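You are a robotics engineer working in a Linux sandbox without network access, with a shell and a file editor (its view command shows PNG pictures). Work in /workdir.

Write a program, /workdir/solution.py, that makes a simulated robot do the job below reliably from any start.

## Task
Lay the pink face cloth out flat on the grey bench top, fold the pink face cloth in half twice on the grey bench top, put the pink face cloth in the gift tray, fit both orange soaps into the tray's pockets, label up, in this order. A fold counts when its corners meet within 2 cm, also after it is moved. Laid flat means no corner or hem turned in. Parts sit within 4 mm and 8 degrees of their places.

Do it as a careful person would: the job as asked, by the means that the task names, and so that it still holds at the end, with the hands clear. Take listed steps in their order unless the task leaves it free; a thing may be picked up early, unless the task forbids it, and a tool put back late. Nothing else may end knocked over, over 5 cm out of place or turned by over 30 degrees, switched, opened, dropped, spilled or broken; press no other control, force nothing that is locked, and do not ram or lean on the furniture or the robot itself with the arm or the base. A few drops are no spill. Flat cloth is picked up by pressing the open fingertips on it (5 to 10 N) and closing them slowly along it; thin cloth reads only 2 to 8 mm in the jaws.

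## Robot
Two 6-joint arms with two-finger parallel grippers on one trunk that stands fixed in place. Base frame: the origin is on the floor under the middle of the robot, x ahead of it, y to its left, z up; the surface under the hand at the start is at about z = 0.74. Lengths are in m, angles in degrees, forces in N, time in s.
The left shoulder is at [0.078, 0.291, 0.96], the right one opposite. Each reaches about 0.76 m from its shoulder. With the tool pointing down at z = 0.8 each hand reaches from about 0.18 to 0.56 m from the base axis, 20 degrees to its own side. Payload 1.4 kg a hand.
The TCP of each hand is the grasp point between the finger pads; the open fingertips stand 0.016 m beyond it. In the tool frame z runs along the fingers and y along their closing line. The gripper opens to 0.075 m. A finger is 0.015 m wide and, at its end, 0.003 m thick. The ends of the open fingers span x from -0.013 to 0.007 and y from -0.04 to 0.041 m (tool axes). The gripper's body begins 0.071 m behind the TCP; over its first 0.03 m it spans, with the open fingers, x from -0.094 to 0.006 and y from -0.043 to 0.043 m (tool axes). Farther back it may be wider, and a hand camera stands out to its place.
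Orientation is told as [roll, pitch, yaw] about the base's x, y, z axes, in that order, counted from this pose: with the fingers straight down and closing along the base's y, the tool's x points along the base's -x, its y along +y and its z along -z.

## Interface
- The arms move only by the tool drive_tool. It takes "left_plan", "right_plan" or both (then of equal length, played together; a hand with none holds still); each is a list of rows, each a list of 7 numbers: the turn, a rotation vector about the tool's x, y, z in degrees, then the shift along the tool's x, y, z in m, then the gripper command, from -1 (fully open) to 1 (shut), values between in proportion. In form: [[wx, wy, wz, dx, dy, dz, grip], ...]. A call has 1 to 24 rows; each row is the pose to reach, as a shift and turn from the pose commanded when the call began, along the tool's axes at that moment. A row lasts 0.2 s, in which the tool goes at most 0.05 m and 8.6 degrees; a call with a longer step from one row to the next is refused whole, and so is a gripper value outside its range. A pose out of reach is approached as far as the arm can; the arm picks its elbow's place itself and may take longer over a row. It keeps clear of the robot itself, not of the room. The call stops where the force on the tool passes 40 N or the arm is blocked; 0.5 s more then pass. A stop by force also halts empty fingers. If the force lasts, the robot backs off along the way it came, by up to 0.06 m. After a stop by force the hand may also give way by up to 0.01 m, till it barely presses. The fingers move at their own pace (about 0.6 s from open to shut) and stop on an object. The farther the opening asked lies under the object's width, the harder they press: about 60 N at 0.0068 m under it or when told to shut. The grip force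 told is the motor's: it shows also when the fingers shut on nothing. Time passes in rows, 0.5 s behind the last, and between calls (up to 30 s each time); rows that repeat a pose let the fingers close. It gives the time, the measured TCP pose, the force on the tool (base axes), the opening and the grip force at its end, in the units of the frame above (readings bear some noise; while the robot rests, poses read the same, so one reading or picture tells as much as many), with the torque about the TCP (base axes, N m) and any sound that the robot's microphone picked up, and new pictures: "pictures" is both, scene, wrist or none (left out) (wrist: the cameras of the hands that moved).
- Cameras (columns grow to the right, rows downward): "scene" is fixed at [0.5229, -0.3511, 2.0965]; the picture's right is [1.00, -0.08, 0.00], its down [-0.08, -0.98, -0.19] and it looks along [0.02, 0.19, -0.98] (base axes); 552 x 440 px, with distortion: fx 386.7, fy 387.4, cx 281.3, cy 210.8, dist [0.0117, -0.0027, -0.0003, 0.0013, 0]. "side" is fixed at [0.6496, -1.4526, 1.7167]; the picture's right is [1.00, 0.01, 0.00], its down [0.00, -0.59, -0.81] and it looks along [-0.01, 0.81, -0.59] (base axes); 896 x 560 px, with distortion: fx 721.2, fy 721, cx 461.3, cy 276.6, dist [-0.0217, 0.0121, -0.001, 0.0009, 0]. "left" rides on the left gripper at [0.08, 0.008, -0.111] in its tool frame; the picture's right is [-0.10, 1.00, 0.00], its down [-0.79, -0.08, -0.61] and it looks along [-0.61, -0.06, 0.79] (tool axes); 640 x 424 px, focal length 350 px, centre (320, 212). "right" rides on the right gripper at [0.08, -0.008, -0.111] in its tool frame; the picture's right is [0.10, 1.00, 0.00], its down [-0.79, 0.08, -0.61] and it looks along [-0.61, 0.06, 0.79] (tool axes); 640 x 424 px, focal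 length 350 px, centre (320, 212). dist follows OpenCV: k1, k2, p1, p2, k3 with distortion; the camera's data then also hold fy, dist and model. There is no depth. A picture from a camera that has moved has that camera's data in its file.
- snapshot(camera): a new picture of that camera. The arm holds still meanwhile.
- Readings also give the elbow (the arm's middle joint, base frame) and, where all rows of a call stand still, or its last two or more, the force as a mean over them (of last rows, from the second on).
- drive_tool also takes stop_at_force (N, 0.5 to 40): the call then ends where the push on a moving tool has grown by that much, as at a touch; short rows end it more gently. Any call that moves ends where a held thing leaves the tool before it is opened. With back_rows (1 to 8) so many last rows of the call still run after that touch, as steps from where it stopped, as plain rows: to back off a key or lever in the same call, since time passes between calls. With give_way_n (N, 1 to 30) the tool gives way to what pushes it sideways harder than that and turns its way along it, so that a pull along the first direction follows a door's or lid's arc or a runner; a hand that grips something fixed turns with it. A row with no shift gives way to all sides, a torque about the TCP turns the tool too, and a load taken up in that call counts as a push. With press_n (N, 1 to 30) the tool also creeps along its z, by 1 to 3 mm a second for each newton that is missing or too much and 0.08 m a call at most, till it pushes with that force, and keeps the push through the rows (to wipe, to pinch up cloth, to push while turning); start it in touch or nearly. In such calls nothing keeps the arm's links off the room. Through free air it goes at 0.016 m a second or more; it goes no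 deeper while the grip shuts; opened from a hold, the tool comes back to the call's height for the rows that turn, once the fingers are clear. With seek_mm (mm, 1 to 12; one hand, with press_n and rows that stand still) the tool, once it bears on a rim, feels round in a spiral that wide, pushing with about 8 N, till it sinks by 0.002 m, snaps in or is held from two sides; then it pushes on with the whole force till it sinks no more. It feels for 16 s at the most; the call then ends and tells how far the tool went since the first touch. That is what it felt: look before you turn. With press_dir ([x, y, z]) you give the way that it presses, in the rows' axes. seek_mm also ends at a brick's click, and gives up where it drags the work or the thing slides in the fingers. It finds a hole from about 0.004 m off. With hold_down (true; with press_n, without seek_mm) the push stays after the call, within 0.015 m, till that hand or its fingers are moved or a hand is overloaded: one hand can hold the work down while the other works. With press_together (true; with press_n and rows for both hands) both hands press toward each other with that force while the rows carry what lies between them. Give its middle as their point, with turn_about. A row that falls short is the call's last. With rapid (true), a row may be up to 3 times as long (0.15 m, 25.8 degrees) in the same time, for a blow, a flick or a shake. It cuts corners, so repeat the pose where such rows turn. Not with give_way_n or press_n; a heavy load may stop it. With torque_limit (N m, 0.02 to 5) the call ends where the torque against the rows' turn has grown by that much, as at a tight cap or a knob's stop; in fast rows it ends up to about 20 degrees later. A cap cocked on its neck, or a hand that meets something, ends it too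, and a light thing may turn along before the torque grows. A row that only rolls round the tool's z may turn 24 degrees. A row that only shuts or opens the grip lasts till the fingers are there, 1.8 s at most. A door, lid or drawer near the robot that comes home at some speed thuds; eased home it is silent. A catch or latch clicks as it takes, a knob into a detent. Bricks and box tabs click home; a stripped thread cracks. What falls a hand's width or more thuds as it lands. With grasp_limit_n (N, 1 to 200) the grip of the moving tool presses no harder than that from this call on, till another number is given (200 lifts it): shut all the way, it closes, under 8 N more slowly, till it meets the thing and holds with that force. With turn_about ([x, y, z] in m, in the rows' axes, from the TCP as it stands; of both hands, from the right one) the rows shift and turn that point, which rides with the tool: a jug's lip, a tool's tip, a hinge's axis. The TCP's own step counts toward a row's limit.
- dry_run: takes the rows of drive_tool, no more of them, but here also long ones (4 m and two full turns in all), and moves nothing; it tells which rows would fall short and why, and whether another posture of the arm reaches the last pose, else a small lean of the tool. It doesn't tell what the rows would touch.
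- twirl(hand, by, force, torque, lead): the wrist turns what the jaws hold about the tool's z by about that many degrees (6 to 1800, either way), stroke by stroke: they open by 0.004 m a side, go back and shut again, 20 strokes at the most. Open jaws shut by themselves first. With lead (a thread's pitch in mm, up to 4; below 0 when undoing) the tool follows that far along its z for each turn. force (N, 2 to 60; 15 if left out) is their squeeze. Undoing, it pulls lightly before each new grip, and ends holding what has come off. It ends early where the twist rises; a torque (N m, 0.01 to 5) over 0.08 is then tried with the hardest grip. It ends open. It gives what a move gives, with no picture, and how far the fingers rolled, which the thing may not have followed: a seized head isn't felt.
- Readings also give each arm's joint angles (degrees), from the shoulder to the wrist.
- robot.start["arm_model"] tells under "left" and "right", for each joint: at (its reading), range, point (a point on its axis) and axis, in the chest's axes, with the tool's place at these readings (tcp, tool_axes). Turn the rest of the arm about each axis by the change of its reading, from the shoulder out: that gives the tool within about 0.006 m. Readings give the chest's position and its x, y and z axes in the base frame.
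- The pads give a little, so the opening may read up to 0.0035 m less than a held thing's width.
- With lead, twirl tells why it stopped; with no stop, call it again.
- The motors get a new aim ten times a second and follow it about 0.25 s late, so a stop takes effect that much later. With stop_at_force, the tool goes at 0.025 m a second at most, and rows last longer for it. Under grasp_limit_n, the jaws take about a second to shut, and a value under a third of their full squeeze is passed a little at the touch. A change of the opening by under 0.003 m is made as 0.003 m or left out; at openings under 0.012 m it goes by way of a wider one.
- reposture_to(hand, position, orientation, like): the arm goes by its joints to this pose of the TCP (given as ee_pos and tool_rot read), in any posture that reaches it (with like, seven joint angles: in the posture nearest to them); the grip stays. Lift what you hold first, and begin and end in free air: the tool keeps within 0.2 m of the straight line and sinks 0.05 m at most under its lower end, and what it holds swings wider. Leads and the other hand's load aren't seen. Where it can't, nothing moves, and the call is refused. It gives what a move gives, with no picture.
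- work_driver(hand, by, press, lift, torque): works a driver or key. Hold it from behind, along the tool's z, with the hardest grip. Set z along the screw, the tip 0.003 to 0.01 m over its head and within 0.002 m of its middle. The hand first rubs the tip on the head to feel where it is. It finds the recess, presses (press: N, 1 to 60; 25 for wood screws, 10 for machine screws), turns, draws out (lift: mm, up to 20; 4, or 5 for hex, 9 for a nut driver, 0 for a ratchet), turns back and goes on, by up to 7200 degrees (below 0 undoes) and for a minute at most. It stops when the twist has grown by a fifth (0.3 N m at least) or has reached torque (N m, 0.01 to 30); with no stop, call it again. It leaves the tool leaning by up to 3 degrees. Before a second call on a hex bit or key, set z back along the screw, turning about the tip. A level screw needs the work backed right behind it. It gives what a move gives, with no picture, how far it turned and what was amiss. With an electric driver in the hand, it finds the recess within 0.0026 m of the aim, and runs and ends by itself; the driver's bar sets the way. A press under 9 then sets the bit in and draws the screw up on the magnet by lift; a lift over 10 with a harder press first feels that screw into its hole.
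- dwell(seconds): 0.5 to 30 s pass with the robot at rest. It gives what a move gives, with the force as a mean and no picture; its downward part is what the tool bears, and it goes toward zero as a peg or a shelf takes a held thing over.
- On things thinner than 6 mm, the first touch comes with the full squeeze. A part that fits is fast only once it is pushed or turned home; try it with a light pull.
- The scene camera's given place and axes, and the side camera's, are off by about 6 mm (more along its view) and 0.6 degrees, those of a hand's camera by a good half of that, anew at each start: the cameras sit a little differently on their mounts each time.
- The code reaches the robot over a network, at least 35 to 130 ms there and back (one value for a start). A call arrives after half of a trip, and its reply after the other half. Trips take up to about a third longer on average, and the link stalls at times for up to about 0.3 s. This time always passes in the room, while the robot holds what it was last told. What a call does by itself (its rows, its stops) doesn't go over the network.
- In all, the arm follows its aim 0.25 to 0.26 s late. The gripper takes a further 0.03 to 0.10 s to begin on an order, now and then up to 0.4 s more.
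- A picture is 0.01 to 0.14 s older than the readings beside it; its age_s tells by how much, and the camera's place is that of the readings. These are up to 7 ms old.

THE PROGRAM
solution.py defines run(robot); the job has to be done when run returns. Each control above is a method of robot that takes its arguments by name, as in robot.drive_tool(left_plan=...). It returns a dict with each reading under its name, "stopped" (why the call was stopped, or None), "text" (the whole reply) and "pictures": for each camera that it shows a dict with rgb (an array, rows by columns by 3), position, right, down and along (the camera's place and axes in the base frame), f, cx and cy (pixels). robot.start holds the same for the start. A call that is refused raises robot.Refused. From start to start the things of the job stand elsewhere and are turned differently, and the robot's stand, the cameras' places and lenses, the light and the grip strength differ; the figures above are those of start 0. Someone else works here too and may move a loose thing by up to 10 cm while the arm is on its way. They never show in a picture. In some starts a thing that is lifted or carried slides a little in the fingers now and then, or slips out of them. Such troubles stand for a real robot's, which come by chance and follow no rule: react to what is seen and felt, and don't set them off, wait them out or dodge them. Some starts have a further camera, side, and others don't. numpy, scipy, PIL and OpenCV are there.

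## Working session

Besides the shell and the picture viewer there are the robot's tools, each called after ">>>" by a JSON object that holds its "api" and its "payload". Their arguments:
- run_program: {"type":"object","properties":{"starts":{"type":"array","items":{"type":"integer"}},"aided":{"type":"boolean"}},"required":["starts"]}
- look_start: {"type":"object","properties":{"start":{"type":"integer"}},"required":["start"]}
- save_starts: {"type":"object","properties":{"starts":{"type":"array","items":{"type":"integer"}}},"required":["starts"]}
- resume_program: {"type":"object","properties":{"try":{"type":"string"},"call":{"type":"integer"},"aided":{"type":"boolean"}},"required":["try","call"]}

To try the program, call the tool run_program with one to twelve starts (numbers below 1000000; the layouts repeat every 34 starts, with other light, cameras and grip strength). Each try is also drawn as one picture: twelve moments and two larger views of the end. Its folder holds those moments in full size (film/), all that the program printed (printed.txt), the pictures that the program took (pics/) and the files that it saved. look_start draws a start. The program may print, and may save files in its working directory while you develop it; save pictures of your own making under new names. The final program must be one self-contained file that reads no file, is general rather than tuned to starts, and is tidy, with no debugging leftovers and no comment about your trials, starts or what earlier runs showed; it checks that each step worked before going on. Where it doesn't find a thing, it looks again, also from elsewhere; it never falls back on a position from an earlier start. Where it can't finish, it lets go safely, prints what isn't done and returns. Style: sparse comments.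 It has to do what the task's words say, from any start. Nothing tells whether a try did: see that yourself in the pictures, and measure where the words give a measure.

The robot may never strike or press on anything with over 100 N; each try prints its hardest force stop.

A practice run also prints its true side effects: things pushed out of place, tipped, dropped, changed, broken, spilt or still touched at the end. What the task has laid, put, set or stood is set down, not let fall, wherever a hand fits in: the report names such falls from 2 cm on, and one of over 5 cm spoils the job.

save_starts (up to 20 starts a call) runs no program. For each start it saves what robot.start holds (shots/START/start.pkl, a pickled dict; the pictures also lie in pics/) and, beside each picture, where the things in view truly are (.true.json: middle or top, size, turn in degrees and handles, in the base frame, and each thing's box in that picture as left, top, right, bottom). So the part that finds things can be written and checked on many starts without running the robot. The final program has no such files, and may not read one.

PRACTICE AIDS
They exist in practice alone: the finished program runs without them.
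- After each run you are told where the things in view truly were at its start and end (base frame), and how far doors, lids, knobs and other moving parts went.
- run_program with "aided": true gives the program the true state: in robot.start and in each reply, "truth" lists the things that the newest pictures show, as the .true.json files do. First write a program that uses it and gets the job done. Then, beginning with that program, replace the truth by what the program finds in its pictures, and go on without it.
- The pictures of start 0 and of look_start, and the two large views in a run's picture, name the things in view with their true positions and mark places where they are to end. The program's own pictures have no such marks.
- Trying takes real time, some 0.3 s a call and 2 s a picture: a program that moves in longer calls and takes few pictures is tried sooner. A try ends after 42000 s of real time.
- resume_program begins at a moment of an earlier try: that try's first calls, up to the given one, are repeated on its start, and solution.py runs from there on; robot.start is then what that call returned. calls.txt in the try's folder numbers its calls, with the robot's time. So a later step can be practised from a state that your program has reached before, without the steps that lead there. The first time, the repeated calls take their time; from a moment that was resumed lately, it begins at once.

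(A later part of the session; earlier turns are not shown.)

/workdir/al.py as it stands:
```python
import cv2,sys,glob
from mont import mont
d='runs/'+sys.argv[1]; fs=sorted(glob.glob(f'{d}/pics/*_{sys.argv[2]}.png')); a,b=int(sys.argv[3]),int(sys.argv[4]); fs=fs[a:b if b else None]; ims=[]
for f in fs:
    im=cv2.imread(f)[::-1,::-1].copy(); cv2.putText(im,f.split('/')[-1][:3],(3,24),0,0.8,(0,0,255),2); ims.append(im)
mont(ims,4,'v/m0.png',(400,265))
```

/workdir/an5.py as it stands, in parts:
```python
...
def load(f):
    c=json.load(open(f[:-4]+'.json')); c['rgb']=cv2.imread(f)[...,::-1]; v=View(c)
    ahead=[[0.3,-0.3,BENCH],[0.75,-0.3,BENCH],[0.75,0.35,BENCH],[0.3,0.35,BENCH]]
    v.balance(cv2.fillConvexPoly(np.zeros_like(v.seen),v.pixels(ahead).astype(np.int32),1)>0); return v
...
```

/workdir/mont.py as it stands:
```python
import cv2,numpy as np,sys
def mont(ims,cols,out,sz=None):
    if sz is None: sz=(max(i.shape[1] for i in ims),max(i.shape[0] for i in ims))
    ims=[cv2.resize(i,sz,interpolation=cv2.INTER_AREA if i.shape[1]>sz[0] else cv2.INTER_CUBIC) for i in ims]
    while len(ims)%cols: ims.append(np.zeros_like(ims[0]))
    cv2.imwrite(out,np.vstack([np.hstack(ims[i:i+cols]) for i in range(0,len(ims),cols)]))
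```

```bash
cd /workdir; awk '/def stow\(/{p=1} /def (shake|overhang)/{p=0} p' v/e_cloth_037.py; echo ------; awk '/def stow\(/{p=1} /def (shake|overhang)/{p=0} p' v/e_cloth_039.py | tail -32
```

```text
    def stow(self, outline):
        """Take the packet by its open side and draw it down into the tray."""
        log('STOW')  #DEV
        rig, hand = self.rig, 'right'
        quad, u, v = self.frame_of(outline)
        bite = VAR['d3']
        at = quad[2] + VAR['s3'] * unit(quad[1] - quad[2]) + bite * v
        azimuth = bearing(self.tray[0] - base_of(hand)) + 35

        def landing(tray, at):
            trail, overhang = heading(azimuth + wrap(bearing(tray[1][:, 0]) - azimuth, 90)), quad.mean(0) - at
            return points_of(tray, BED)[:2] - (overhang @ v + VAR['back3']) * trail + (overhang @ u) * left_of(trail), trail

        end, trail = landing(self.tray, at)
        poses = (at - 0.025 * v, bearing(u), 8), (at, bearing(u), 40), (end, bearing(trail) - 90, VAR['out3'])
        turns = self.steady(hand, *poses) or self.steady(hand, *poses[:2])
        if not turns:
            raise Failed('the folded cloth is out of reach')
        spot = Spot(at, quad[2] - 0.03 * u, turn_of(math.radians(8) * np.r_[-u, 0]) @ turns[0], v, VAR['step3'])
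        leant = turn_of(math.radians(VAR['out3']) * np.r_[u, 0]) @ spot.R

        def down(tray, stops):
            end, trail = landing(tray, spot.at)
            return ({hand: [(end + x * trail, *rest) for x, *rest in stops]},
                    {hand: rz(math.radians(bearing(trail) - bearing(v))) @ leant})

        rig.travel({hand: self.paths(*down(self.tray, [(0.02, 0.1)]))[hand][0][:2]}, 0.06, hold=1, pictures='wrist')
        shift = np.r_[self.shift[hand], 0]
        seen = sight_tray(rig.hand_view(hand), (self.tray[0] + shift, self.tray[1]))
        log('  tray', None if seen is None else (seen[0] - self.tray[0] - shift) * 1000); DBG.clear()  #DEV
        if self.pinch(quad, {hand: spot}, bite + 0.018, 4, True, push=VAR['push3']):
            tray = self.tray if seen is None else (seen[0] - np.r_[self.shift[hand], 0], seen[1])
            rig.stay([hand], pictures='wrist')  #DEV
            dev_gaps('held', u, v)  #DEV
            if (self.carry({hand: [(spot.at + 0.005 * v, 0.05, None, spot.stop(0, 0)[3]), (spot.at + 0.025 * v, 0.1), (spot.at + 0.02 * v, 0.15)]},
                           {hand: leant}, pictures='wrist')
                    and self.carry(*down(tray, [(VAR['down'][0][0], 0.15)]), 0.025, hold=1, pictures='wrist')):
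                dev_side(rig)  #DEV
                if self.carry(*down(tray, VAR['down']), 0.014, hold=1, pictures='wrist'):
                    VAR['uv'] = -left_of(trail), trail; dev_gaps('down', *VAR['uv'])  #DEV
                    end, trail = landing(tray, spot.at)
                    pin = Spot(end, None, rz(math.radians(bearing(trail) - bearing(v))) @ spot.R, trail, VAR['unstep3'])
                    pin.trim, width = spot.trim, bite + 0.016
                    self.carry({hand: [pin.stop(0.011, VAR['low3'] + 0.007)[:2] + (None, pin.stop(0.011, 0)[3])]}, None, 0.008, hold=1, pictures='wrist')
                    dev_gaps('low', *VAR['uv']); dev_show(rig, hand, 'low')  #DEV
                    self.unroll({hand: pin}, VAR['low3'], width, lambda w: 0.0, VAR['unpush'])
        self.let_go([hand], 0.05)
------
        log('  options', [(round(o[0]), o[1], round(pitch_of(o[2]))) for o in options])  #DEV
        spot = Spot(at, edge, R, u, VAR['step3'], 0.065)

        def pin(tray):
            end, trail = landing(tray, spot.at, turn)
            found = Spot(end, None, rz(math.radians(bearing(trail) - bearing(u))) @ R, trail)
            found.trim = spot.trim
            return found

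        def down(tray, *stops):
            end = pin(tray)
            return {hand: [(end.at + x * end.inward, z, None, end.stop(0, 0, 0.016 * math.sin(math.radians(lean)))[3])
                           for x, z, lean in stops]}

        rig.travel({hand: self.paths(down(self.tray, (0.02, 0.1, 0)))[hand][0][:2]}, 0.06, hold=1, pictures='wrist')
        shift = np.r_[self.shift[hand], 0]
        seen = sight_tray(rig.hand_view(hand), (self.tray[0] + shift, self.tray[1]))
        log('  tray', None if seen is None else (seen[0] - self.tray[0] - shift) * 1000); DBG.clear()  #DEV
        if self.pinch(quad, {hand: spot}, bite + 0.026, 4, True, push=VAR['push3']) and rig.width(hand) > 0.0072:
            tray = self.tray if seen is None else (seen[0] - np.r_[self.shift[hand], 0], seen[1])
            rig.stay([hand], pictures='wrist'); dev_state('held', u, v); VAR['uv'] = pin(tray).inward, left_of(pin(tray).inward)  #DEV
            if (self.carry({hand: [(spot.at + x * u, z) for x, z in ((0.005, 0.05), (0.03, 0.11), (0.04, 0.165))]},
                           {hand: spot.stop(0, 0)[3]})
                    and self.carry(down(tray, (0.16, 0.165, 35)), None, 0.025, hold=1, pictures='wrist')
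                    and not dev_state('over', *VAR['uv'])  #DEV
                    and self.carry(down(tray, (0.16, VAR['rim'], 35), (0.11, VAR['rim'] - 0.012, 35), (0.075, VAR['rim'] - 0.027, 30)), None, 0.014, pictures='wrist')
                    and not dev_state('rim', *VAR['uv'])  #DEV
                    and self.carry(down(tray, (0.045, VAR['rim'] - 0.048, 20), (0.02, 0.05, 10), (0, 0.022, 0)), None, 0.014, hold=1, pictures='wrist')):
                dev_state('down', *VAR['uv'])  #DEV
                self.unroll({hand: pin(tray)}, VAR['low3'], bite + 0.01, push=1.5)
        self.let_go([hand], 0.05)
```

```bash
cd /workdir; python3 - <<'E'
import glob,pickle,cv2,numpy as np
ims=[]
for s in (0,7,11,16,20,21):
    for f in sorted(glob.glob(f'runs/040_start{s}/view_packL*.pkl')):
        d=pickle.load(open(f,'rb')); im=d['pic']['rgb'][::-1,::-1,::-1]
        import re
        m=(im[...,2].astype(int)-im[...,1]>25)&(im[...,1].astype(int)-im[...,0]<12); ys,xs=np.nonzero(m); cx,cy=np.median(xs),np.median(ys)
        im=cv2.resize(cv2.getRectSubPix(np.ascontiguousarray(im),(400,240),(float(cx),float(cy))),(480,288),interpolation=cv2.INTER_CUBIC)
        cv2.putText(im,f[9:],(4,14),0,0.5,(0,0,0),1); ims.append(im)
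while len(ims)%4: ims.append(ims[0]*0)
cv2.imwrite('v/m0.png',np.vstack([np.hstack(ims[i:i+4]) for i in range(0,len(ims),4)]))
E
```

```text
(no output)
```

View /workdir/v/m0.png

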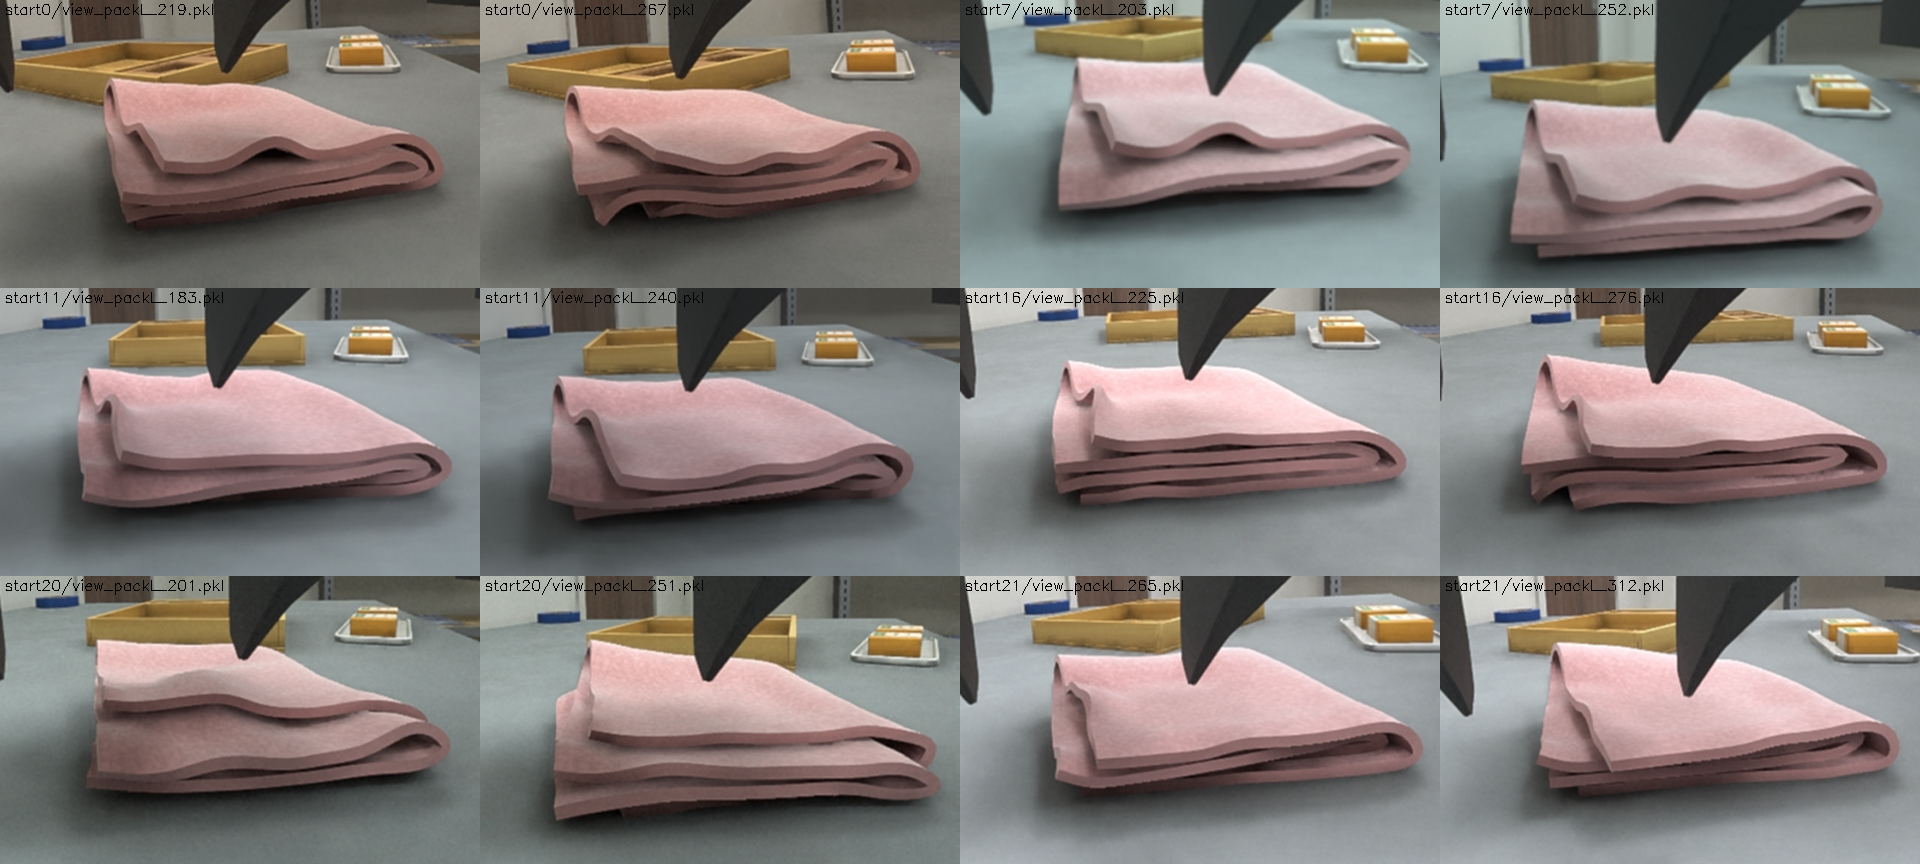

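```bash
cd /workdir; for n in $(ls runs | cut -c1-3 | sort -u); do d=$(ls -d runs/${n}_* | head -1); echo $n $(grep -A1 -E "def (stow|carry_packet|lift|put|take_packet)[a-z_]*\(" $d/solution.py | grep '"""' | grep -v -i soap| cut -c1-130); done; for r in 027_start10 033_start10 035_start10; do echo == $r; grep -v "sight" runs/$r/log.txt | cut -c1-170 | tail -22; done
```

```text
003
004
005
006
007
008
009 """Hang the packet from its open side and lay it in the tray, the same side up."""
010 """Hang the packet from its crease and draw it over the rim into the tray."""
011 """Hang the packet from its crease and draw it over the rim into the tray."""
012 """Hang the packet from its crease and draw it over the rim into the tray."""
013 """Take the packet by its spine and draw it down into the tray."""
014 """Take the packet by its spine and draw it down into the tray."""
015 """Take the packet by its open side and draw it down into the tray."""
016 """Take the packet by its open side and draw it down into the tray."""
017 """Take the packet by its open side and draw it down into the tray."""
018 """Take the packet by its open side and draw it down into the tray."""
019 """Take the packet by its open side and draw it down into the tray."""
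020 """Take the packet by its open side and draw it down into the tray."""
021 """Take the packet by its open side and draw it down into the tray."""
022 """Take the packet by its open side and draw it down into the tray."""
023 """Take the packet by its open side and draw it down into the tray."""
024 """Take the packet by its open side and draw it down into the tray."""
025 """Take the packet by its open side and draw it down into the tray."""
026 """Take the packet by its open side and draw it down into the tray."""
027 """Take the packet by its open side and draw it down into the tray."""
028 """Take the packet by its open side and draw it down into the tray."""
029 """Take the packet by its open side and draw it down into the tray."""
030 """Take the packet by its open side and draw it down into the tray."""
031 """Take the packet by its open side and draw it down into the tray."""
032 """Take the packet by its open side and draw it down into the tray."""
033 """Take the packet by its open side and draw it down into the tray."""
034 """Take the packet by its open side and draw it down into the tray."""
035 """Take the packet by its open side and draw it down into the tray."""
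036 """Take the packet by its open side and draw it down into the tray."""
037 """Take the packet by its open side and draw it down into the tray."""
038 """Take the packet by its spine and draw it over the tray's rim, so that the open side trails in."""
039 """Take the packet by its spine and draw it over the tray's rim, so that the open side trails in."""
040 """The best way to pinch a spine at a place and land it in the tray: (cost, orientation, turn), or None.""" """Lift the packet by its spine till the layers hang free, and lay it down again; returns its new way."""
== 027_start10
  tray [-0.297 -0.956 -0.769]
  touch   t=194 r p=[0.433 0.002 0.767] e=[-2.1 -2.6  1.7] rot=[16. -1. -2.] F=[8. 5. 2.] w=0.064 ff=0.2
  touch   t=198 r p=[0.435 0.011 0.765] e=[-0.1  4.3  4.4] rot=[ 6. -2. -2.] F=[3. 1. 8.] w=0.064 ff=0.1
  gauge r in=2.3 side=-6.8 level=12.3
  LEVEL r layers=4 bench=3.2 step=9.4 trim=0.3
  pinch   t=202 r p=[0.44  0.025 0.761] e=[ 4.3 -7.8  8.4] rot=[46.  1. -3.] F=[-6. -9. 17.] w=0.0112 ff=50.0
ST held B[-1, -6] C[9, -18] D[-4, -18] max=20 z [3, 3, 9, 34] A [486, 34] top 48 t=203
  carry   t=205 r p=[0.437 0.059 0.905] e=[1.7 3.7 2. ] rot=[36. -2. -2.] F=[-2.  0. -5.] w=0.0107 ff=48.1
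  carry   t=208 r p=[ 0.605 -0.185  0.902] e=[-1.   0.8 -0.8] rot=[ 35.  -3. -51.] F=[-12.  -0.  -2.] w=0.0105 ff=45.6
  carry   t=212 r p=[ 0.567 -0.223  0.785] e=[6.9 1.8 6. ] rot=[ 36.  -3. -52.] F=[2. 1. 3.] w=0.0105 ff=45.9
ST down B[-2, -6] C[8, -13] D[-1, -9] max=16 z [20, 20, 33, 58] A [570, 297] top 62 t=212
  carry   t=214 r p=[ 0.577 -0.22   0.781] e=[17.9  6.  17.7] rot=[ 27.  -2. -51.] F=[-10.  -2.   4.] w=0.0103 ff=45.1
ST low B[-2, -6] C[10, -12] D[0, -3] max=15 z [17, 17, 32, 56] A [574, 301] top 62 t=214
  low     t=214 r p=[ 0.577 -0.22   0.781] e=[17.9  6.  17.7] rot=[ 27.  -2. -51.] F=[-10.  -2.   4.] w=0.0103 ff=45.1
  carry   t=216 r p=[ 0.558 -0.233  0.774] e=[16.1  6.2  9. ] rot=[ 10.  -3. -52.] F=[-6. -1.  1.] w=0.0622 ff=1.3
TR pinned L tip [-276, 497, 171] C [591, 272, 30] D [578, 288, 42] sh [-10, -7] | R tip [535, 286, 18] B [586, 271, 17] A [584, 278, 14] sh [-14, -11] top 47
  carry   t=217 r p=[ 0.545 -0.237  0.811] e=[ 3.   1.7 -1.1] rot=[  6.  -2. -52.] F=[-1.  0. -4.] w=0.062 ff=0.1
LOOK t=222/1696 area=0.27 angles=[95, 108, 107, 108] open=0.26 top=0.785 oc=[[0.574, -0.272, 0.778], [0.57, -0.289, 0.764], [0.566, -0.285, 0.752], [0.579, -0.277, 0.749]
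ST stow B[-2, -15] C[4, -15] D[-7, -1] max=17 z [9, 12, 24, 38] A [581, 272] top 45 t=222
off centre 0.026 0.002 3 area 0.273
ST tray46 B[-2, -15] C[4, -15] D[-7, -1] max=17 z [9, 12, 24, 38] A [581, 272] top 45 t=226
  no view tray 68
== 033_start10
  tray [-0.176  0.465 -6.236]
  carry   t=194 r p=[0.433 0.048 0.772] e=[-0.8  1.4  3.5] rot=[  0. -20.  -2.] F=[-4. -1.  4.] w=0.075 ff=0.0
  carry   t=195 r p=[0.433 0.048 0.767] e=[-1.5  1.   0.3] rot=[  0. -20.  -2.] F=[-2.  0. 12.] w=0.075 ff=0.0
ST step B[0, -8] C[7, -7] D[-6, 5] max=18 z [3, 10, 17, 24] A [478, -7] top 44 t=195
  carry   t=198 r p=[0.435 0.05  0.767] e=[ 1.   3.  -0.2] rot=[  1. -21.  -2.] F=[-1. -0. 12.] w=0.0447 ff=0.0
ST step B[0, -7] C[7, -7] D[-7, 1] max=16 z [3, 9, 13, 22] A [479, 7] top 43 t=198
  carry   t=202 r p=[0.436 0.05  0.767] e=[ 1.7  3.1 -0.2] rot=[  1. -21.  -2.] F=[-4. -2. 12.] w=0.0205 ff=17.4
ST step B[0, -6] C[5, -10] D[-10, 0] max=18 z [3, 8, 13, 21] A [479, 16] top 47 t=202
  carry   t=204 r p=[0.434 0.046 0.854] e=[ 0.1 -0.8 -0.7] rot=[ -0. -20.  -2.] F=[-1. -0. -4.] w=0.0187 ff=18.3
ST step B[1, -12] C[8, -18] D[-9, -15] max=19 z [61, 72, 80, 97] A [477, 29] top 131 t=204
  carry   t=208 r p=[ 0.584 -0.178  0.854] e=[ 0.  -4.4 -0.6] rot=[ -0. -20.  38.] F=[-17.  -3.  -2.] w=0.0185 ff=16.4
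  carry   t=211 r p=[ 0.59  -0.177  0.786] e=[ 5.3 -2.7 10.4] rot=[ -1. -21.  39.] F=[0. 0. 5.] w=0.0182 ff=16.0
ST step B[6, -22] C[11, -26] D[-1, -16] max=28 z [7, 14, 20, 33] A [379, -537] top 64 t=211
  carry   t=212 r p=[ 0.589 -0.175  0.78 ] e=[ 4.2 -1.2  8.2] rot=[ -0. -21.  39.] F=[-7. -1. 10.] w=0.018 ff=18.6
  carry   t=216 r p=[ 0.591 -0.178  0.772] e=[ 6.8 -4.1  0.2] rot=[ -1. -21.  40.] F=[-2. -1.  9.] w=0.075 ff=0.0
ST step B[10, -20] C[21, -21] D[14, -6] max=29 z [7, 11, 19, 48] A [378, -535] top 61 t=216
  carry   t=218 r p=[ 0.585 -0.178  0.815] e=[ 0.7 -4.2 -0.5] rot=[  0. -20.  39.] F=[-2. -0. -4.] w=0.075 ff=0.0
ST step B[10, -23] C[19, -28] D[15, -11] max=33 z [7, 10, 17, 39] A [378, -535] top 59 t=218
LOOK t=224/1381 area=0.19 angles=[96, 81, 97, 107] open=0.2 top=0.799 oc=[[0.642, -0.162, 0.779], [0.655, -0.171, 0.757], [0.645, -0.174, 0.749], [0.623, -0.163, 0.747]]
ST stow B[10, -23] C[20, -27] D[15, -12] max=33 z [7, 9, 17, 39] A [378, -535] top 59 t=224
off centre [ 0.011 -0.005] area 0.19154062177596
  no view tray 40
== 035_start10
  carry   t=208 l p=[0.422 0.026 0.858] e=[-2.  -0.4 -7.9] rot=[-44.  -1.  -1.] F=[3. 1. 2.] w=0.0085 ff=32.5
ST down B[-3, -25] C[0, -38] D[7, -59] max=59 z [3, 3, 3, 35] A [473, 26] top 124 t=208
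  carry   t=210 l p=[0.422 0.052 0.833] e=[-1.6  0.3 -8.2] rot=[-43.  -2.  -1.] F=[ 0. -0.  2.] w=0.0085 ff=32.8
ST down B[-3, -24] C[0, -37] D[5, -55] max=55 z [3, 3, 3, 32] A [473, 25] top 99 t=210
  carry   t=211 l p=[0.422 0.078 0.804] e=[-1.5  1.2 -7.3] rot=[-43.  -2.  -1.] F=[ 1. -1.  3.] w=0.0085 ff=32.4
ST down B[-6, -21] C[1, -54] D[5, -34] max=54 z [3, 3, 3, 33] A [475, 21] top 70 t=211
  carry   t=212 l p=[0.421 0.099 0.78 ] e=[-2.5  2.  -5.6] rot=[-43.  -2.  -1.] F=[ 0. -1.  3.] w=0.0085 ff=32.8
ST down B[-11, -6] C[-4, -28] D[-1, -4] max=28 z [3, 3, 8, 30] A [481, 3] top 47 t=212
  carry   t=214 l p=[0.421 0.105 0.767] e=[-2.  -1.6 -0.1] rot=[-44.  -1.  -1.] F=[ 1. -2.  4.] w=0.0085 ff=33.2
ST down B[-11, -6] C[-4, -26] D[-1, -1] max=26 z [3, 3, 13, 30] A [481, 3] top 36 t=214
  low     t=214 l p=[0.421 0.105 0.767] e=[-2.  -1.6 -0.1] rot=[-44.  -1.  -1.] F=[ 1. -2.  4.] w=0.0085 ff=33.2
  carry   t=216 l p=[0.425 0.124 0.766] e=[ 0.9 -2.3  0.3] rot=[-13.  -1.  -2.] F=[-8.  2.  2.] w=0.0555 ff=0.4
  | EXC 3]+0.05*unit(q[0]-q[3]),-v,bearing(u),0.04,45,0.012,[(0.075,0.115),(0.05,0.09),(0.025,0.06),(0.005,0.035),(-0.005,0.016)])
    ~~~~~^^^^^^^^^^^^^^^^^^^^^^^^^^^^^^^^^^^^^^^^^^^^^^^^^^^^^^^^^^^^^^^^^^^^^^^^^^^^^^^^^^^^^^^^^^^^^^^^^^^^^^^^^^^^^^^^^^^^^^^^^^^^^^^^^^^^^^^^^^
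  File "solution.py", line 1748, in trial
    self.unroll({hand:pin},low,bite+0.016,lambda w:0.0,VAR['unpush'])
    ~~~~~~~~~~~^^^^^^^^^^^^^^^^^^^^^^^^^^^^^^^^^^^^^^^^^^^^^^^^^^^^^^
  File "solution.py", line 1293, in unroll
    dev_track('pinned', self, *VAR['uv'])  #DEV
                               ~~~^^^^^^
KeyError: 'uv'
```

```bash
cd /workdir; ls runs/033_start10/pics | grep png | tr '\n' ' '; awk '/^def run/{p=1} p' runs/033_start10/solution.py | tail -30 | cut -c1-260; python3 al.py 033_start10 right -12 0
```

```text
172_scene.png 175_scene.png 177_right.png 179_right.png 184_right.png 188_right.png 190_right.png 192_right.png 195_right.png 196_side.png 198_right.png 199_side.png 201_right.png 205_right.png 208_right.png 212_scene.png 213_side.png     seen=None
    if to_tray:
        rig.travel({hand: self.paths({hand:[(end,0.1)]},{hand:turns[1]})[hand][0][:2]}, SPAN, hold=1, pictures='wrist')
        shift = np.r_[self.shift[hand], 0]
        seen = sight_tray(rig.hand_view(hand), (self.tray[0] + shift, self.tray[1])); log('  tray', None if seen is None else (seen[0] - self.tray[0] - shift) * 1000)
    spot=Spot(at,centre,turns[0]); spot.radius=0.06
    if not self.hover(outline.points,{hand:spot},SPAN,4): return log('no hover')
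    if seen is not None: end=points_of(seen,BED)[:2]-self.shift[hand]+Q@(at-centre)
    def go(xy,R,stops,**o):
        self.carry({hand:[(xy,*s) for s in stops]},{hand:R},o.pop('step',0.01),**o); dev_state('step',u,v) if 'pictures' in o else 0
    go(at,turns[0],[(0.014,)]); go(at,turns[0],[(0.012,)],push=push,hold=2,pictures='wrist')
    go(at,turns[0],[(0.012,w) for w in np.linspace(SPAN,0.045,7)],push=push,hold=1,pictures='wrist')
    go(at,turns[0],[(0.012,w) for w in np.linspace(0.045,0.012,8)],push=push,hold=3,pictures='wrist',grasp_limit_n=limit)
    go(at,turns[0],[(0.05,),(0.1,)],step=0.015,hold=1,pictures='wrist'); dev_side(rig)
    if to_tray: self.carry({hand:[(end,0.1)]},{hand:turns[1]},0.025,hold=1,pictures='wrist'); dev_side(rig)
    u,v=Q@u,Q@v; z=0.005*to_tray
    go(end,turns[1],[(0.04+z,),(0.016+z,)],hold=1,pictures='wrist')
    go(end,turns[1],[(0.012+z,)],push=push*0.6,hold=1)
    go(end,turns[1],[(0.012+z,w) for w in np.linspace(rig.width(hand),SPAN,12)],push=push*0.6,hold=2,pictures='wrist')
    go(end,turns[1],[(0.03+z,),(0.06,)],hold=1,pictures='wrist')
    self.let_go([hand]); o=self.look(); dev_state('stow',u,v); log('off centre',o.centre-bed,'area',o.area/CLOTH**2); dev_side(rig)
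    return o,u,v
def main(robot):
    dev_reply(robot.start); defaults()
    rig=Rig(robot); dev_resync(rig); job=Cloth(rig)
    o=job.look(); q,u,v=job.frame_of(o)
    oc=np.array(TRUTH['pink face cloth']['own_corners']); A,B,C,D=np.argsort(oc[:,2]); VAR['pairs']=dict(left=(C,D),right=(B,A)); dev_state('fold2',u,v)
    o,u,v=ridge_stow(job,o)
    q=o.quad(); c=q[np.argmax(q@(u-v))]
    views(job,{'right':(c,v)},u,v,'tray',(40,))
```

View /workdir/v/m0.png

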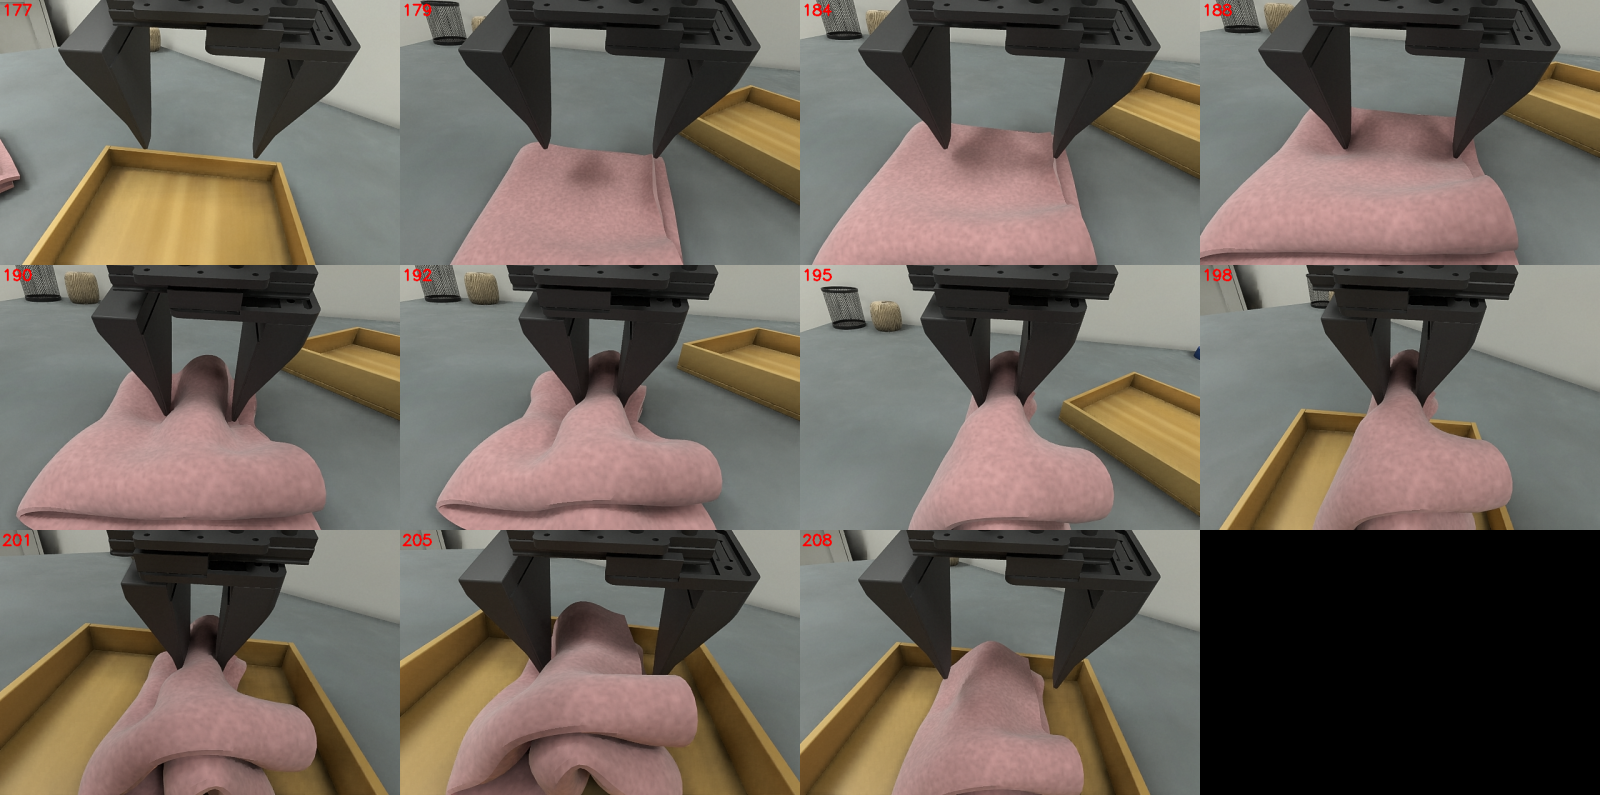

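```bash
cd /workdir; for d in runs/016_* runs/026_* runs/028_*; do if grep -q "^STOW" $d/log.txt; then echo == $d; awk '/^ST fold2|^GAPS fold2/{l=$0} /^STOW/{print l; p=1} /^SURVEY/{p=0} p' $d/log.txt | grep -E "pinch |carry|^ST|GAPS|gauge|LEVEL|regrip" | sed -e 's/e=\[[^]]*\]//' -e 's/F=\[[^]]*\]//' | tr -s ' ' | cut -c1-130 | head -11; fi; done
```

```text
== runs/016_start10
ST fold2 B[12, -6] C[7, -6] D[-1, 15] max=24 z [3, 7, 24, 29] A [443, -10] top 50 t=176
STOW
 gauge r in=-0.4 side=-4.3 level=15.7
 pinch t=205 r p=[ 0.418 -0.003 0.767] rot=[16. 0. -9.] w=0.008 ff=43.9
ST held B[9, -3] C[17, 3] D[6, 11] max=17 z [4, 4, 34, 25] A [435, 49] top 45 t=206
 carry t=208 r p=[0.424 0.023 0.909] rot=[17. -0. -9.] w=0.008 ff=43.1
 carry t=212 r p=[ 0.607 -0.182 0.909] rot=[ 24. -4. -51.] w=0.008 ff=42.0
 carry t=217 r p=[ 0.559 -0.219 0.782] rot=[ 20. -0. -51.] w=0.0077 ff=41.5
ST down B[5, -4] C[23, 3] D[11, 13] max=23 z [10, 14, 39, 33] A [538, 290] top 55 t=217
 carry t=220 r p=[ 0.519 -0.25 0.845] rot=[ 18. 1. -52.] w=0.05 ff=0.1
ST stow B[5, -4] C[8, -12] D[-2, 7] max=22 z [8, 8, 35, 40] A [551, 284] top 52 t=225
== runs/016_start12
ST fold2 B[1, -7] C[0, 4] D[25, -7] max=28 z [3, 9, 32, 8] A [458, 68] top 42 t=250
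STOW
 gauge r in=-2.0 side=2.7 level=16.7
 pinch t=288 r p=[0.436 0.066 0.772] rot=[18. 0. 1.] w=0.0071 ff=37.2
ST held B[-4, 8] C[-7, 9] D[19, 7] max=26 z [3, 22, 34, 36] A [462, 44] top 42 t=289
 carry t=292 r p=[0.431 0.086 0.893] rot=[23. -6. 0.] w=0.0065 ff=33.2
 carry t=295 r p=[ 0.471 -0.25 0.904] rot=[ 15. -0. -80.] w=0.0065 ff=33.3
 carry t=301 r p=[ 0.413 -0.257 0.781] rot=[ 20. 0. -82.] w=0.0066 ff=34.9
ST down B-A[-33, -168] C-D[-21, 4] z [3, 30, 43, 46] A [384, 514] D [371, 342] top 46 t=301
 carry t=304 r p=[ 0.361 -0.264 0.848] rot=[ 17. 0. -82.] w=0.0498 ff=0.0
ST stow B-A[-32, -200] C-D[-19, 5] z [3, 14, 37, 9] A [392, 506] D [380, 298] top 52 t=309
== runs/016_start2
ST fold2 B[1, -5] C[4, -4] D[-14, 10] max=23 z [3, 10, 16, 22] A [457, 47] top 55 t=183
STOW
 gauge r in=-4.6 side=-3.9 level=14.5
 pinch t=214 r p=[0.427 0.018 0.766] rot=[ 16. -11. -1.] w=0.009 ff=41.1
ST held B[7, 9] C[11, 9] D[-1, 17] max=17 z [3, 22, 33, 22] A [451, -17] top 54 t=215
 carry t=217 r p=[0.424 0.047 0.908] rot=[ 17. -12. -1.] w=0.0085 ff=38.8
 carry t=221 r p=[ 0.578 -0.265 0.908] rot=[ 18. -13. -15.] w=0.0078 ff=35.8
 carry t=227 r p=[ 0.563 -0.333 0.777] rot=[ 18. -12. -15.] w=0.0078 ff=35.4
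ST down B[18, 5] C[22, 6] D[9, 12] max=23 z [8, 35, 46, 35] A [629, -219] top 49 t=227
 carry t=230 r p=[ 0.554 -0.377 0.843] rot=[ 18. -11. -15.] w=0.0502 ff=0.1
ST stow B[8, 0] C[14, -7] D[4, 9] max=19 z [8, 16, 22, 30] A [632, -231] top 47 t=235
== runs/016_start22
ST fold2 B[8, -6] C[1, -15] D[-17, 10] max=32 z [3, 8, 18, 32] A [432, 14] top 54 t=295
STOW
 gauge r in=-1.9 side=-2.8 level=15.1
 pinch t=325 r p=[0.377 0.009 0.766] rot=[16. 0. 1.] w=0.0078 ff=29.5
ST held B[5, -5] C[-1, 7] D[-19, 16] max=31 z [3, 13, 39, 29] A [427, -23] top 47 t=326
 carry t=328 r p=[0.375 0.036 0.905] rot=[16. 0. 1.] w=0.0078 ff=28.4
 carry t=332 r p=[ 0.508 -0.313 0.908] rot=[ 16. 1. -37.] w=0.0074 ff=27.2
 carry t=338 r p=[ 0.47 -0.371 0.777] rot=[ 19. -0. -37.] w=0.0074 ff=27.3
ST down B[2, -8] C[4, -3] D[-15, 8] max=24 z [8, 12, 43, 39] A [644, -36] top 54 t=338
 carry t=341 r p=[ 0.44 -0.404 0.843] rot=[ 18. 2. -38.] w=0.0502 ff=0.1
ST stow B[7, -8] C[6, -13] D[-13, 6] max=26 z [8, 12, 21, 31] A [645, -35] top 55 t=346
== runs/016_start4
ST fold2 B[8, -11] C[13, -16] D[-23, -12] max=37 z [3, 5, 10, 21] A [441, 103] top 48 t=156
STOW
 gauge r in=2.4 side=-7.1 level=16.2
 pinch t=192 r p=[0.406 0.081 0.769] rot=[16. -0. -4.] w=0.0085 ff=51.4
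ST held B[14, 6] C[17, -1] D[-12, 14] max=33 z [3, 15, 28, 41] A [436, 87] top 49 t=192
 carry t=195 r p=[0.406 0.099 0.906] rot=[20. -3. -5.] w=0.0077 ff=46.7
 carry t=199 r p=[ 0.459 -0.157 0.908] rot=[ 16. -1. -80.] w=0.0075 ff=44.7
 carry t=204 r p=[ 0.391 -0.164 0.776] rot=[ 19. -0. -81.] w=0.0075 ff=44.8
ST down B[11, -5] C[20, -13] D[-12, 0] max=35 z [8, 21, 38, 52] A [270, 348] top 57 t=204
 carry t=207 r p=[ 0.347 -0.173 0.85 ] rot=[ 18. -0. -81.] w=0.0498 ff=0.1
ST stow B[11, -22] C[24, -20] D[-9, -20] max=33 z [8, 8, 8, 30] A [270, 349] top 41 t=212
== runs/016_start5
ST fold2 B[9, -3] C[12, -5] D[-4, 6] max=19 z [3, 9, 17, 23] A [445, 16] top 52 t=194
STOW
 gauge r in=0.0 side=-6.6 level=15.8
 pinch t=222 r p=[0.418 0.041 0.767] rot=[16. -5. 1.] w=0.0086 ff=48.1
ST held B[12, -1] C[8, -1] D[-4, 3] max=16 z [11, 18, 48, 38] A [439, 15] top 51 t=223
 carry t=226 r p=[0.418 0.066 0.915] rot=[17. -6. 1.] w=0.0082 ff=45.5
 carry t=229 r p=[ 0.597 -0.163 0.907] rot=[ 24. -16. -24.] w=0.0082 ff=45.7
 carry t=234 r p=[ 0.579 -0.227 0.782] rot=[ 19. -7. -23.] w=0.0082 ff=44.6
ST down B[12, -1] C[7, -5] D[-4, 0] max=16 z [26, 33, 64, 53] A [638, -32] top 64 t=234
 carry t=237 r p=[ 0.557 -0.27 0.849] rot=[ 17. -6. -23.] w=0.0504 ff=0.2
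ST stow B[5, -16] C[4, -18] D[-2, 3] max=22 z [8, 9, 19, 26] A [639, -50] top 39 t=243
== runs/028_start10
ST fold2 B[3, -5] C[11, 3] D[-2, 14] max=20 z [3, 9, 22, 24] A [476, -41] top 41 t=200
STOW
 gauge r in=-2.2 side=-12.7 level=13.0
 gauge r in=-2.8 side=-3.5 level=12.9
 LEVEL r layers=4 bench=2.6 step=10.4 trim=1.3
 pinch t=235 r p=[0.442 0.011 0.762] rot=[48. 2. -4.] w=0.0085 ff=50.5
ST held B[1, -5] C[18, -5] D[6, 2] max=19 z [3, 6, 28, 29] A [483, 19] top 45 t=236
 carry t=238 r p=[0.442 0.04 0.907] rot=[36. 0. -4.] w=0.0085 ff=50.4
 carry t=242 r p=[ 0.602 -0.191 0.906] rot=[ 36. -1. -51.] w=0.0085 ff=50.0
 carry t=246 r p=[ 0.56 -0.227 0.788] rot=[ 36. -2. -52.] w=0.0085 ff=49.4
ST down B[18, 7] C[28, 9] D[17, 17] max=30 z [28, 32, 57, 56] A [556, 272] top 60 t=246
== runs/028_start12
ST fold2 B[-27, -6] C[-3, 2] D[7, 10] max=38 z [3, 11, 9, 16] A [525, -76] top 35 t=222
STOW
 gauge r in=0.4 side=5.2 level=14.4
 LEVEL r layers=4 bench=4.5 step=11.9 trim=2.6
 pinch t=255 r p=[0.477 0.069 0.764] rot=[50. -9. 2.] w=0.0109 ff=52.6
ST held B[-19, 6] C[7, 4] D[12, -7] max=34 z [6, 20, 20, 46] A [515, -42] top 46 t=256
 carry t=259 r p=[0.467 0.117 0.911] rot=[ 38. -14. 6.] w=0.0104 ff=51.5
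 carry t=263 r p=[ 0.454 -0.213 0.902] rot=[ 36. -14. -83.] w=0.0102 ff=51.1
 carry t=266 r p=[ 0.402 -0.226 0.786] rot=[ 36. -14. -84.] w=0.0102 ff=50.8
ST down B[-21, 9] C[5, 9] D[17, 6] max=37 z [27, 40, 42, 67] A [335, 329] top 67 t=266
 carry t=268 r p=[ 0.41 -0.222 0.785] rot=[ 30. -14. -83.] w=0.0102 ff=50.8
== runs/028_start19
ST fold2 B[-7, -6] C[-10, 4] D[-4, 23] max=30 z [3, 10, 19, 25] A [483, -23] top 39 t=200
STOW
 gauge r in=-3.2 side=-1.4 level=11.9
 LEVEL r layers=4 bench=3.6 step=8.6 trim=-0.3
 pinch t=228 r p=[0.42 0.052 0.759] rot=[47. -2. 0.] w=0.0108 ff=54.1
ST held B[-6, -4] C[0, 6] D[6, 20] max=26 z [3, 5, 31, 31] A [482, 12] top 38 t=229
 carry t=231 r p=[0.416 0.08 0.9 ] rot=[36. -3. 1.] w=0.01 ff=53.8
 carry t=235 r p=[ 0.507 -0.262 0.892] rot=[ 35. -4. -21.] w=0.01 ff=52.6
 carry t=239 r p=[ 0.493 -0.316 0.785] rot=[ 35. -4. -21.] w=0.01 ff=53.1
ST down B[7, 11] C[13, 23] D[20, 37] max=42 z [20, 29, 57, 57] A [610, -171] top 57 t=239
 carry t=240 r p=[ 0.489 -0.313 0.782] rot=[ 25. -4. -21.] w=0.0097 ff=52.6
== runs/028_start2
ST fold2 B[-1, -7] C[-17, 2] D[36, 103] max=117 z [3, 14, 19, 3] A [450, -5] top 39 t=193
STOW
 gauge r in=-1.6 side=-4.5 level=7.4
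 LEVEL r layers=4 bench=2.5 step=5.4 trim=-3.2
 pinch t=222 r p=[0.399 0.026 0.756] rot=[ 40. -12. -1.] w=0.0082 ff=49.4
ST held B[-3, -2] C[-18, -9] D[53, 101] max=117 z [3, 10, 40, 3] A [444, 117] top 40 t=223
 carry t=226 r p=[0.409 0.058 0.898] rot=[34. -2. 5.] w=0.0078 ff=47.3
 carry t=229 r p=[ 0.57 -0.198 0.899] rot=[ 36. -18. 3.] w=0.0078 ff=47.4
 carry t=233 r p=[ 0.562 -0.248 0.787] rot=[ 35. -11. 5.] w=0.0078 ff=47.1
ST down B[-3, -4] C[-17, -13] D[37, 122] max=145 z [27, 41, 71, 32] A [644, -120] top 71 t=233
 carry t=235 r p=[ 0.56 -0.245 0.774] rot=[20. -7. 5.] w=0.0077 ff=45.8
== runs/028_start22
ST fold2 B[-12, -5] C[-18, -4] D[-20, 7] max=21 z [3, 11, 17, 26] A [471, 2] top 41 t=327
STOW
 gauge r in=2.3 side=-11.8 level=10.9
 gauge r in=-0.2 side=-3.6 level=10.5
 LEVEL r layers=4 bench=2.4 step=8.1 trim=-0.8
 pinch t=361 r p=[0.408 0.021 0.757] rot=[44. 1. -6.] w=0.0108 ff=52.2
ST held B[-10, 7] C[-10, 5] D[-13, 4] max=14 z [3, 8, 15, 38] A [460, 65] top 40 t=362
 carry t=364 r p=[0.413 0.059 0.909] rot=[37. -1. -4.] w=0.0104 ff=50.7
 carry t=369 r p=[ 0.534 -0.332 0.901] rot=[ 35. -1. -32.] w=0.0103 ff=48.6
 carry t=373 r p=[ 0.504 -0.377 0.786] rot=[ 35. -2. -32.] w=0.0103 ff=48.9
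ST down B[0, 15] C[-2, 13] D[-4, 17] max=17 z [23, 31, 39, 65] A [672, -39] top 65 t=373
== runs/028_start3
ST fold2 B[-4, -4] C[-16, 2] D[31, 8] max=47 z [3, 11, 20, 7] A [482, -26] top 52 t=321
STOW
ST stow B[0, -6] C[-11, -12] D[13, 29] max=47 z [3, 11, 20, 7] A [314, 367] top 52 t=335
ST tray38 B[0, -6] C[-11, -12] D[13, 29] max=47 z [3, 11, 20, 7] A [314, 367] top 52 t=341
ST tray55 B[0, -6] C[-11, -12] D[13, 29] max=47 z [3, 11, 20, 7] A [314, 367] top 52 t=343
== runs/028_start33
ST fold2 B[-2, -2] C[8, 5] D[24, 24] max=36 z [3, 10, 14, 18] A [522, -32] top 37 t=342
STOW
 gauge r in=-2.7 side=-0.8 level=11.6
 LEVEL r layers=4 bench=4.8 step=9.0 trim=0.0
 pinch t=362 r p=[0.489 0.024 0.76 ] rot=[ 46. -10. -3.] w=0.0104 ff=50.4
ST held B[2, 1] C[17, -5] D[34, 11] max=35 z [3, 10, 26, 29] A [522, -69] top 39 t=363
 carry t=366 r p=[0.478 0.066 0.902] rot=[ 37. -14. 0.] w=0.0101 ff=48.4
 carry t=369 r p=[ 0.503 -0.231 0.906] rot=[ 37. -16. -40.] w=0.0099 ff=47.5
 carry t=373 r p=[ 0.475 -0.28 0.786] rot=[ 36. -16. -40.] w=0.0099 ff=46.8
ST down B[3, 4] C[16, 1] D[31, 14] max=34 z [21, 35, 56, 56] A [581, -21] top 61 t=373
 carry t=374 r p=[ 0.474 -0.281 0.78 ] rot=[ 26. -16. -38.] w=0.0096 ff=46.8
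== runs/028_start4
ST fold2 B[-11, -2] C[-12, 0] D[-2, 11] max=16 z [3, 12, 23, 24] A [501, -49] top 39 t=169
STOW
 gauge r in=-2.9 side=-10.2 level=9.8
 gauge r in=-4.1 side=-8.9 level=9.9
 LEVEL r layers=4 bench=2.1 step=9.0 trim=-0.0
 pinch t=206 r p=[0.443 0.049 0.76 ] rot=[45. -5. -1.] w=0.0105 ff=50.5
ST held B[-12, 2] C[-2, -1] D[7, 11] max=21 z [3, 7, 34, 35] A [506, -5] top 41 t=208
 carry t=210 r p=[0.437 0.092 0.903] rot=[37. -8. 2.] w=0.0103 ff=48.0
 carry t=214 r p=[ 0.524 -0.193 0.907] rot=[ 36. -9. -81.] w=0.01 ff=46.4
 carry t=217 r p=[ 0.468 -0.206 0.782] rot=[ 35. -9. -82.] w=0.0097 ff=46.9
ST down B[-2, 11] C[4, 10] D[16, 23] max=28 z [24, 32, 60, 58] A [348, 385] top 60 t=217
== runs/028_start5
ST fold2 B[6, -2] C[13, 23] D[10, 41] max=43 z [3, 13, 18, 25] A [479, -91] top 41 t=198
STOW
 gauge r in=-1.7 side=-5.4 level=8.0
 LEVEL r layers=4 bench=2.2 step=6.3 trim=-2.4
 pinch t=227 r p=[0.44 0.003 0.755] rot=[42. -1. -4.] w=0.0084 ff=55.3
ST held B[7, -2] C[15, 16] D[15, 33] max=36 z [5, 14, 28, 26] A [482, 0] top 48 t=228
 carry t=230 r p=[0.435 0.042 0.906] rot=[36. -3. -2.] w=0.0082 ff=55.0
 carry t=233 r p=[ 0.586 -0.181 0.895] rot=[ 34. -3. -23.] w=0.008 ff=54.3
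 carry t=237 r p=[ 0.57 -0.232 0.783] rot=[ 36. -4. -23.] w=0.008 ff=53.7
ST down B[8, -1] C[18, 18] D[28, 130] max=133 z [30, 37, 48, 34] A [653, -54] top 69 t=237
 carry t=238 r p=[ 0.566 -0.223 0.779] rot=[ 21. -3. -21.] w=0.0078 ff=52.9
== runs/028_start8
ST fold2 B[-5, -8] C[-5, -7] D[-5, 7] max=15 z [3, 9, 19, 26] A [539, -53] top 37 t=188
STOW
 gauge r in=-1.8 side=-9.6 level=10.3
 LEVEL r layers=4 bench=5.7 step=7.0 trim=-1.8
 pinch t=209 r p=[0.486 0.031 0.754] rot=[ 44. -13. -6.] w=0.0104 ff=53.2
ST held B[-6, 1] C[-3, -4] D[2, 4] max=9 z [3, 8, 14, 34] A [530, -50] top 42 t=210
 carry t=212 r p=[0.479 0.077 0.903] rot=[ 38. -16. -2.] w=0.0103 ff=51.5
 carry t=216 r p=[ 0.514 -0.328 0.898] rot=[ 36. -17. -29.] w=0.0101 ff=51.0
 carry t=220 r p=[ 0.497 -0.383 0.784] rot=[ 36. -18. -29.] w=0.0101 ff=50.2
ST down B[0, 5] C[3, 0] D[5, 8] max=10 z [28, 36, 45, 65] A [642, -195] top 65 t=220
 carry t=222 r p=[ 0.496 -0.379 0.782] rot=[ 23. -19. -25.] w=0.0099 ff=49.4
== runs/028_start9
ST fold2 B[5, -11] C[-10, -14] D[-25, 2] max=32 z [3, 11, 16, 26] A [426, 163] top 42 t=258
STOW
 gauge r in=-7.2 side=-9.6 level=7.7
 gauge r in=10.6 side=-9.0 level=8.1
 gauge r in=0.3 side=-6.2 level=8.3
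 LEVEL r layers=4 bench=1.9 step=7.8 trim=-1.1
 pinch t=297 r p=[0.39 0.138 0.753] rot=[ 45. -10. -26.] w=0.0102 ff=47.7
ST held B[5, -10] C[-6, -9] D[-15, -3] max=21 z [3, 3, 9, 40] A [382, 253] top 40 t=298
 carry t=300 r p=[0.396 0.169 0.904] rot=[ 36. -10. -24.] w=0.0099 ff=45.7
 carry t=304 r p=[ 0.601 -0.074 0.897] rot=[ 34. -11. -61.] w=0.0096 ff=44.3
 carry t=307 r p=[ 0.554 -0.102 0.782] rot=[ 36. -10. -61.] w=0.0096 ff=44.7
```

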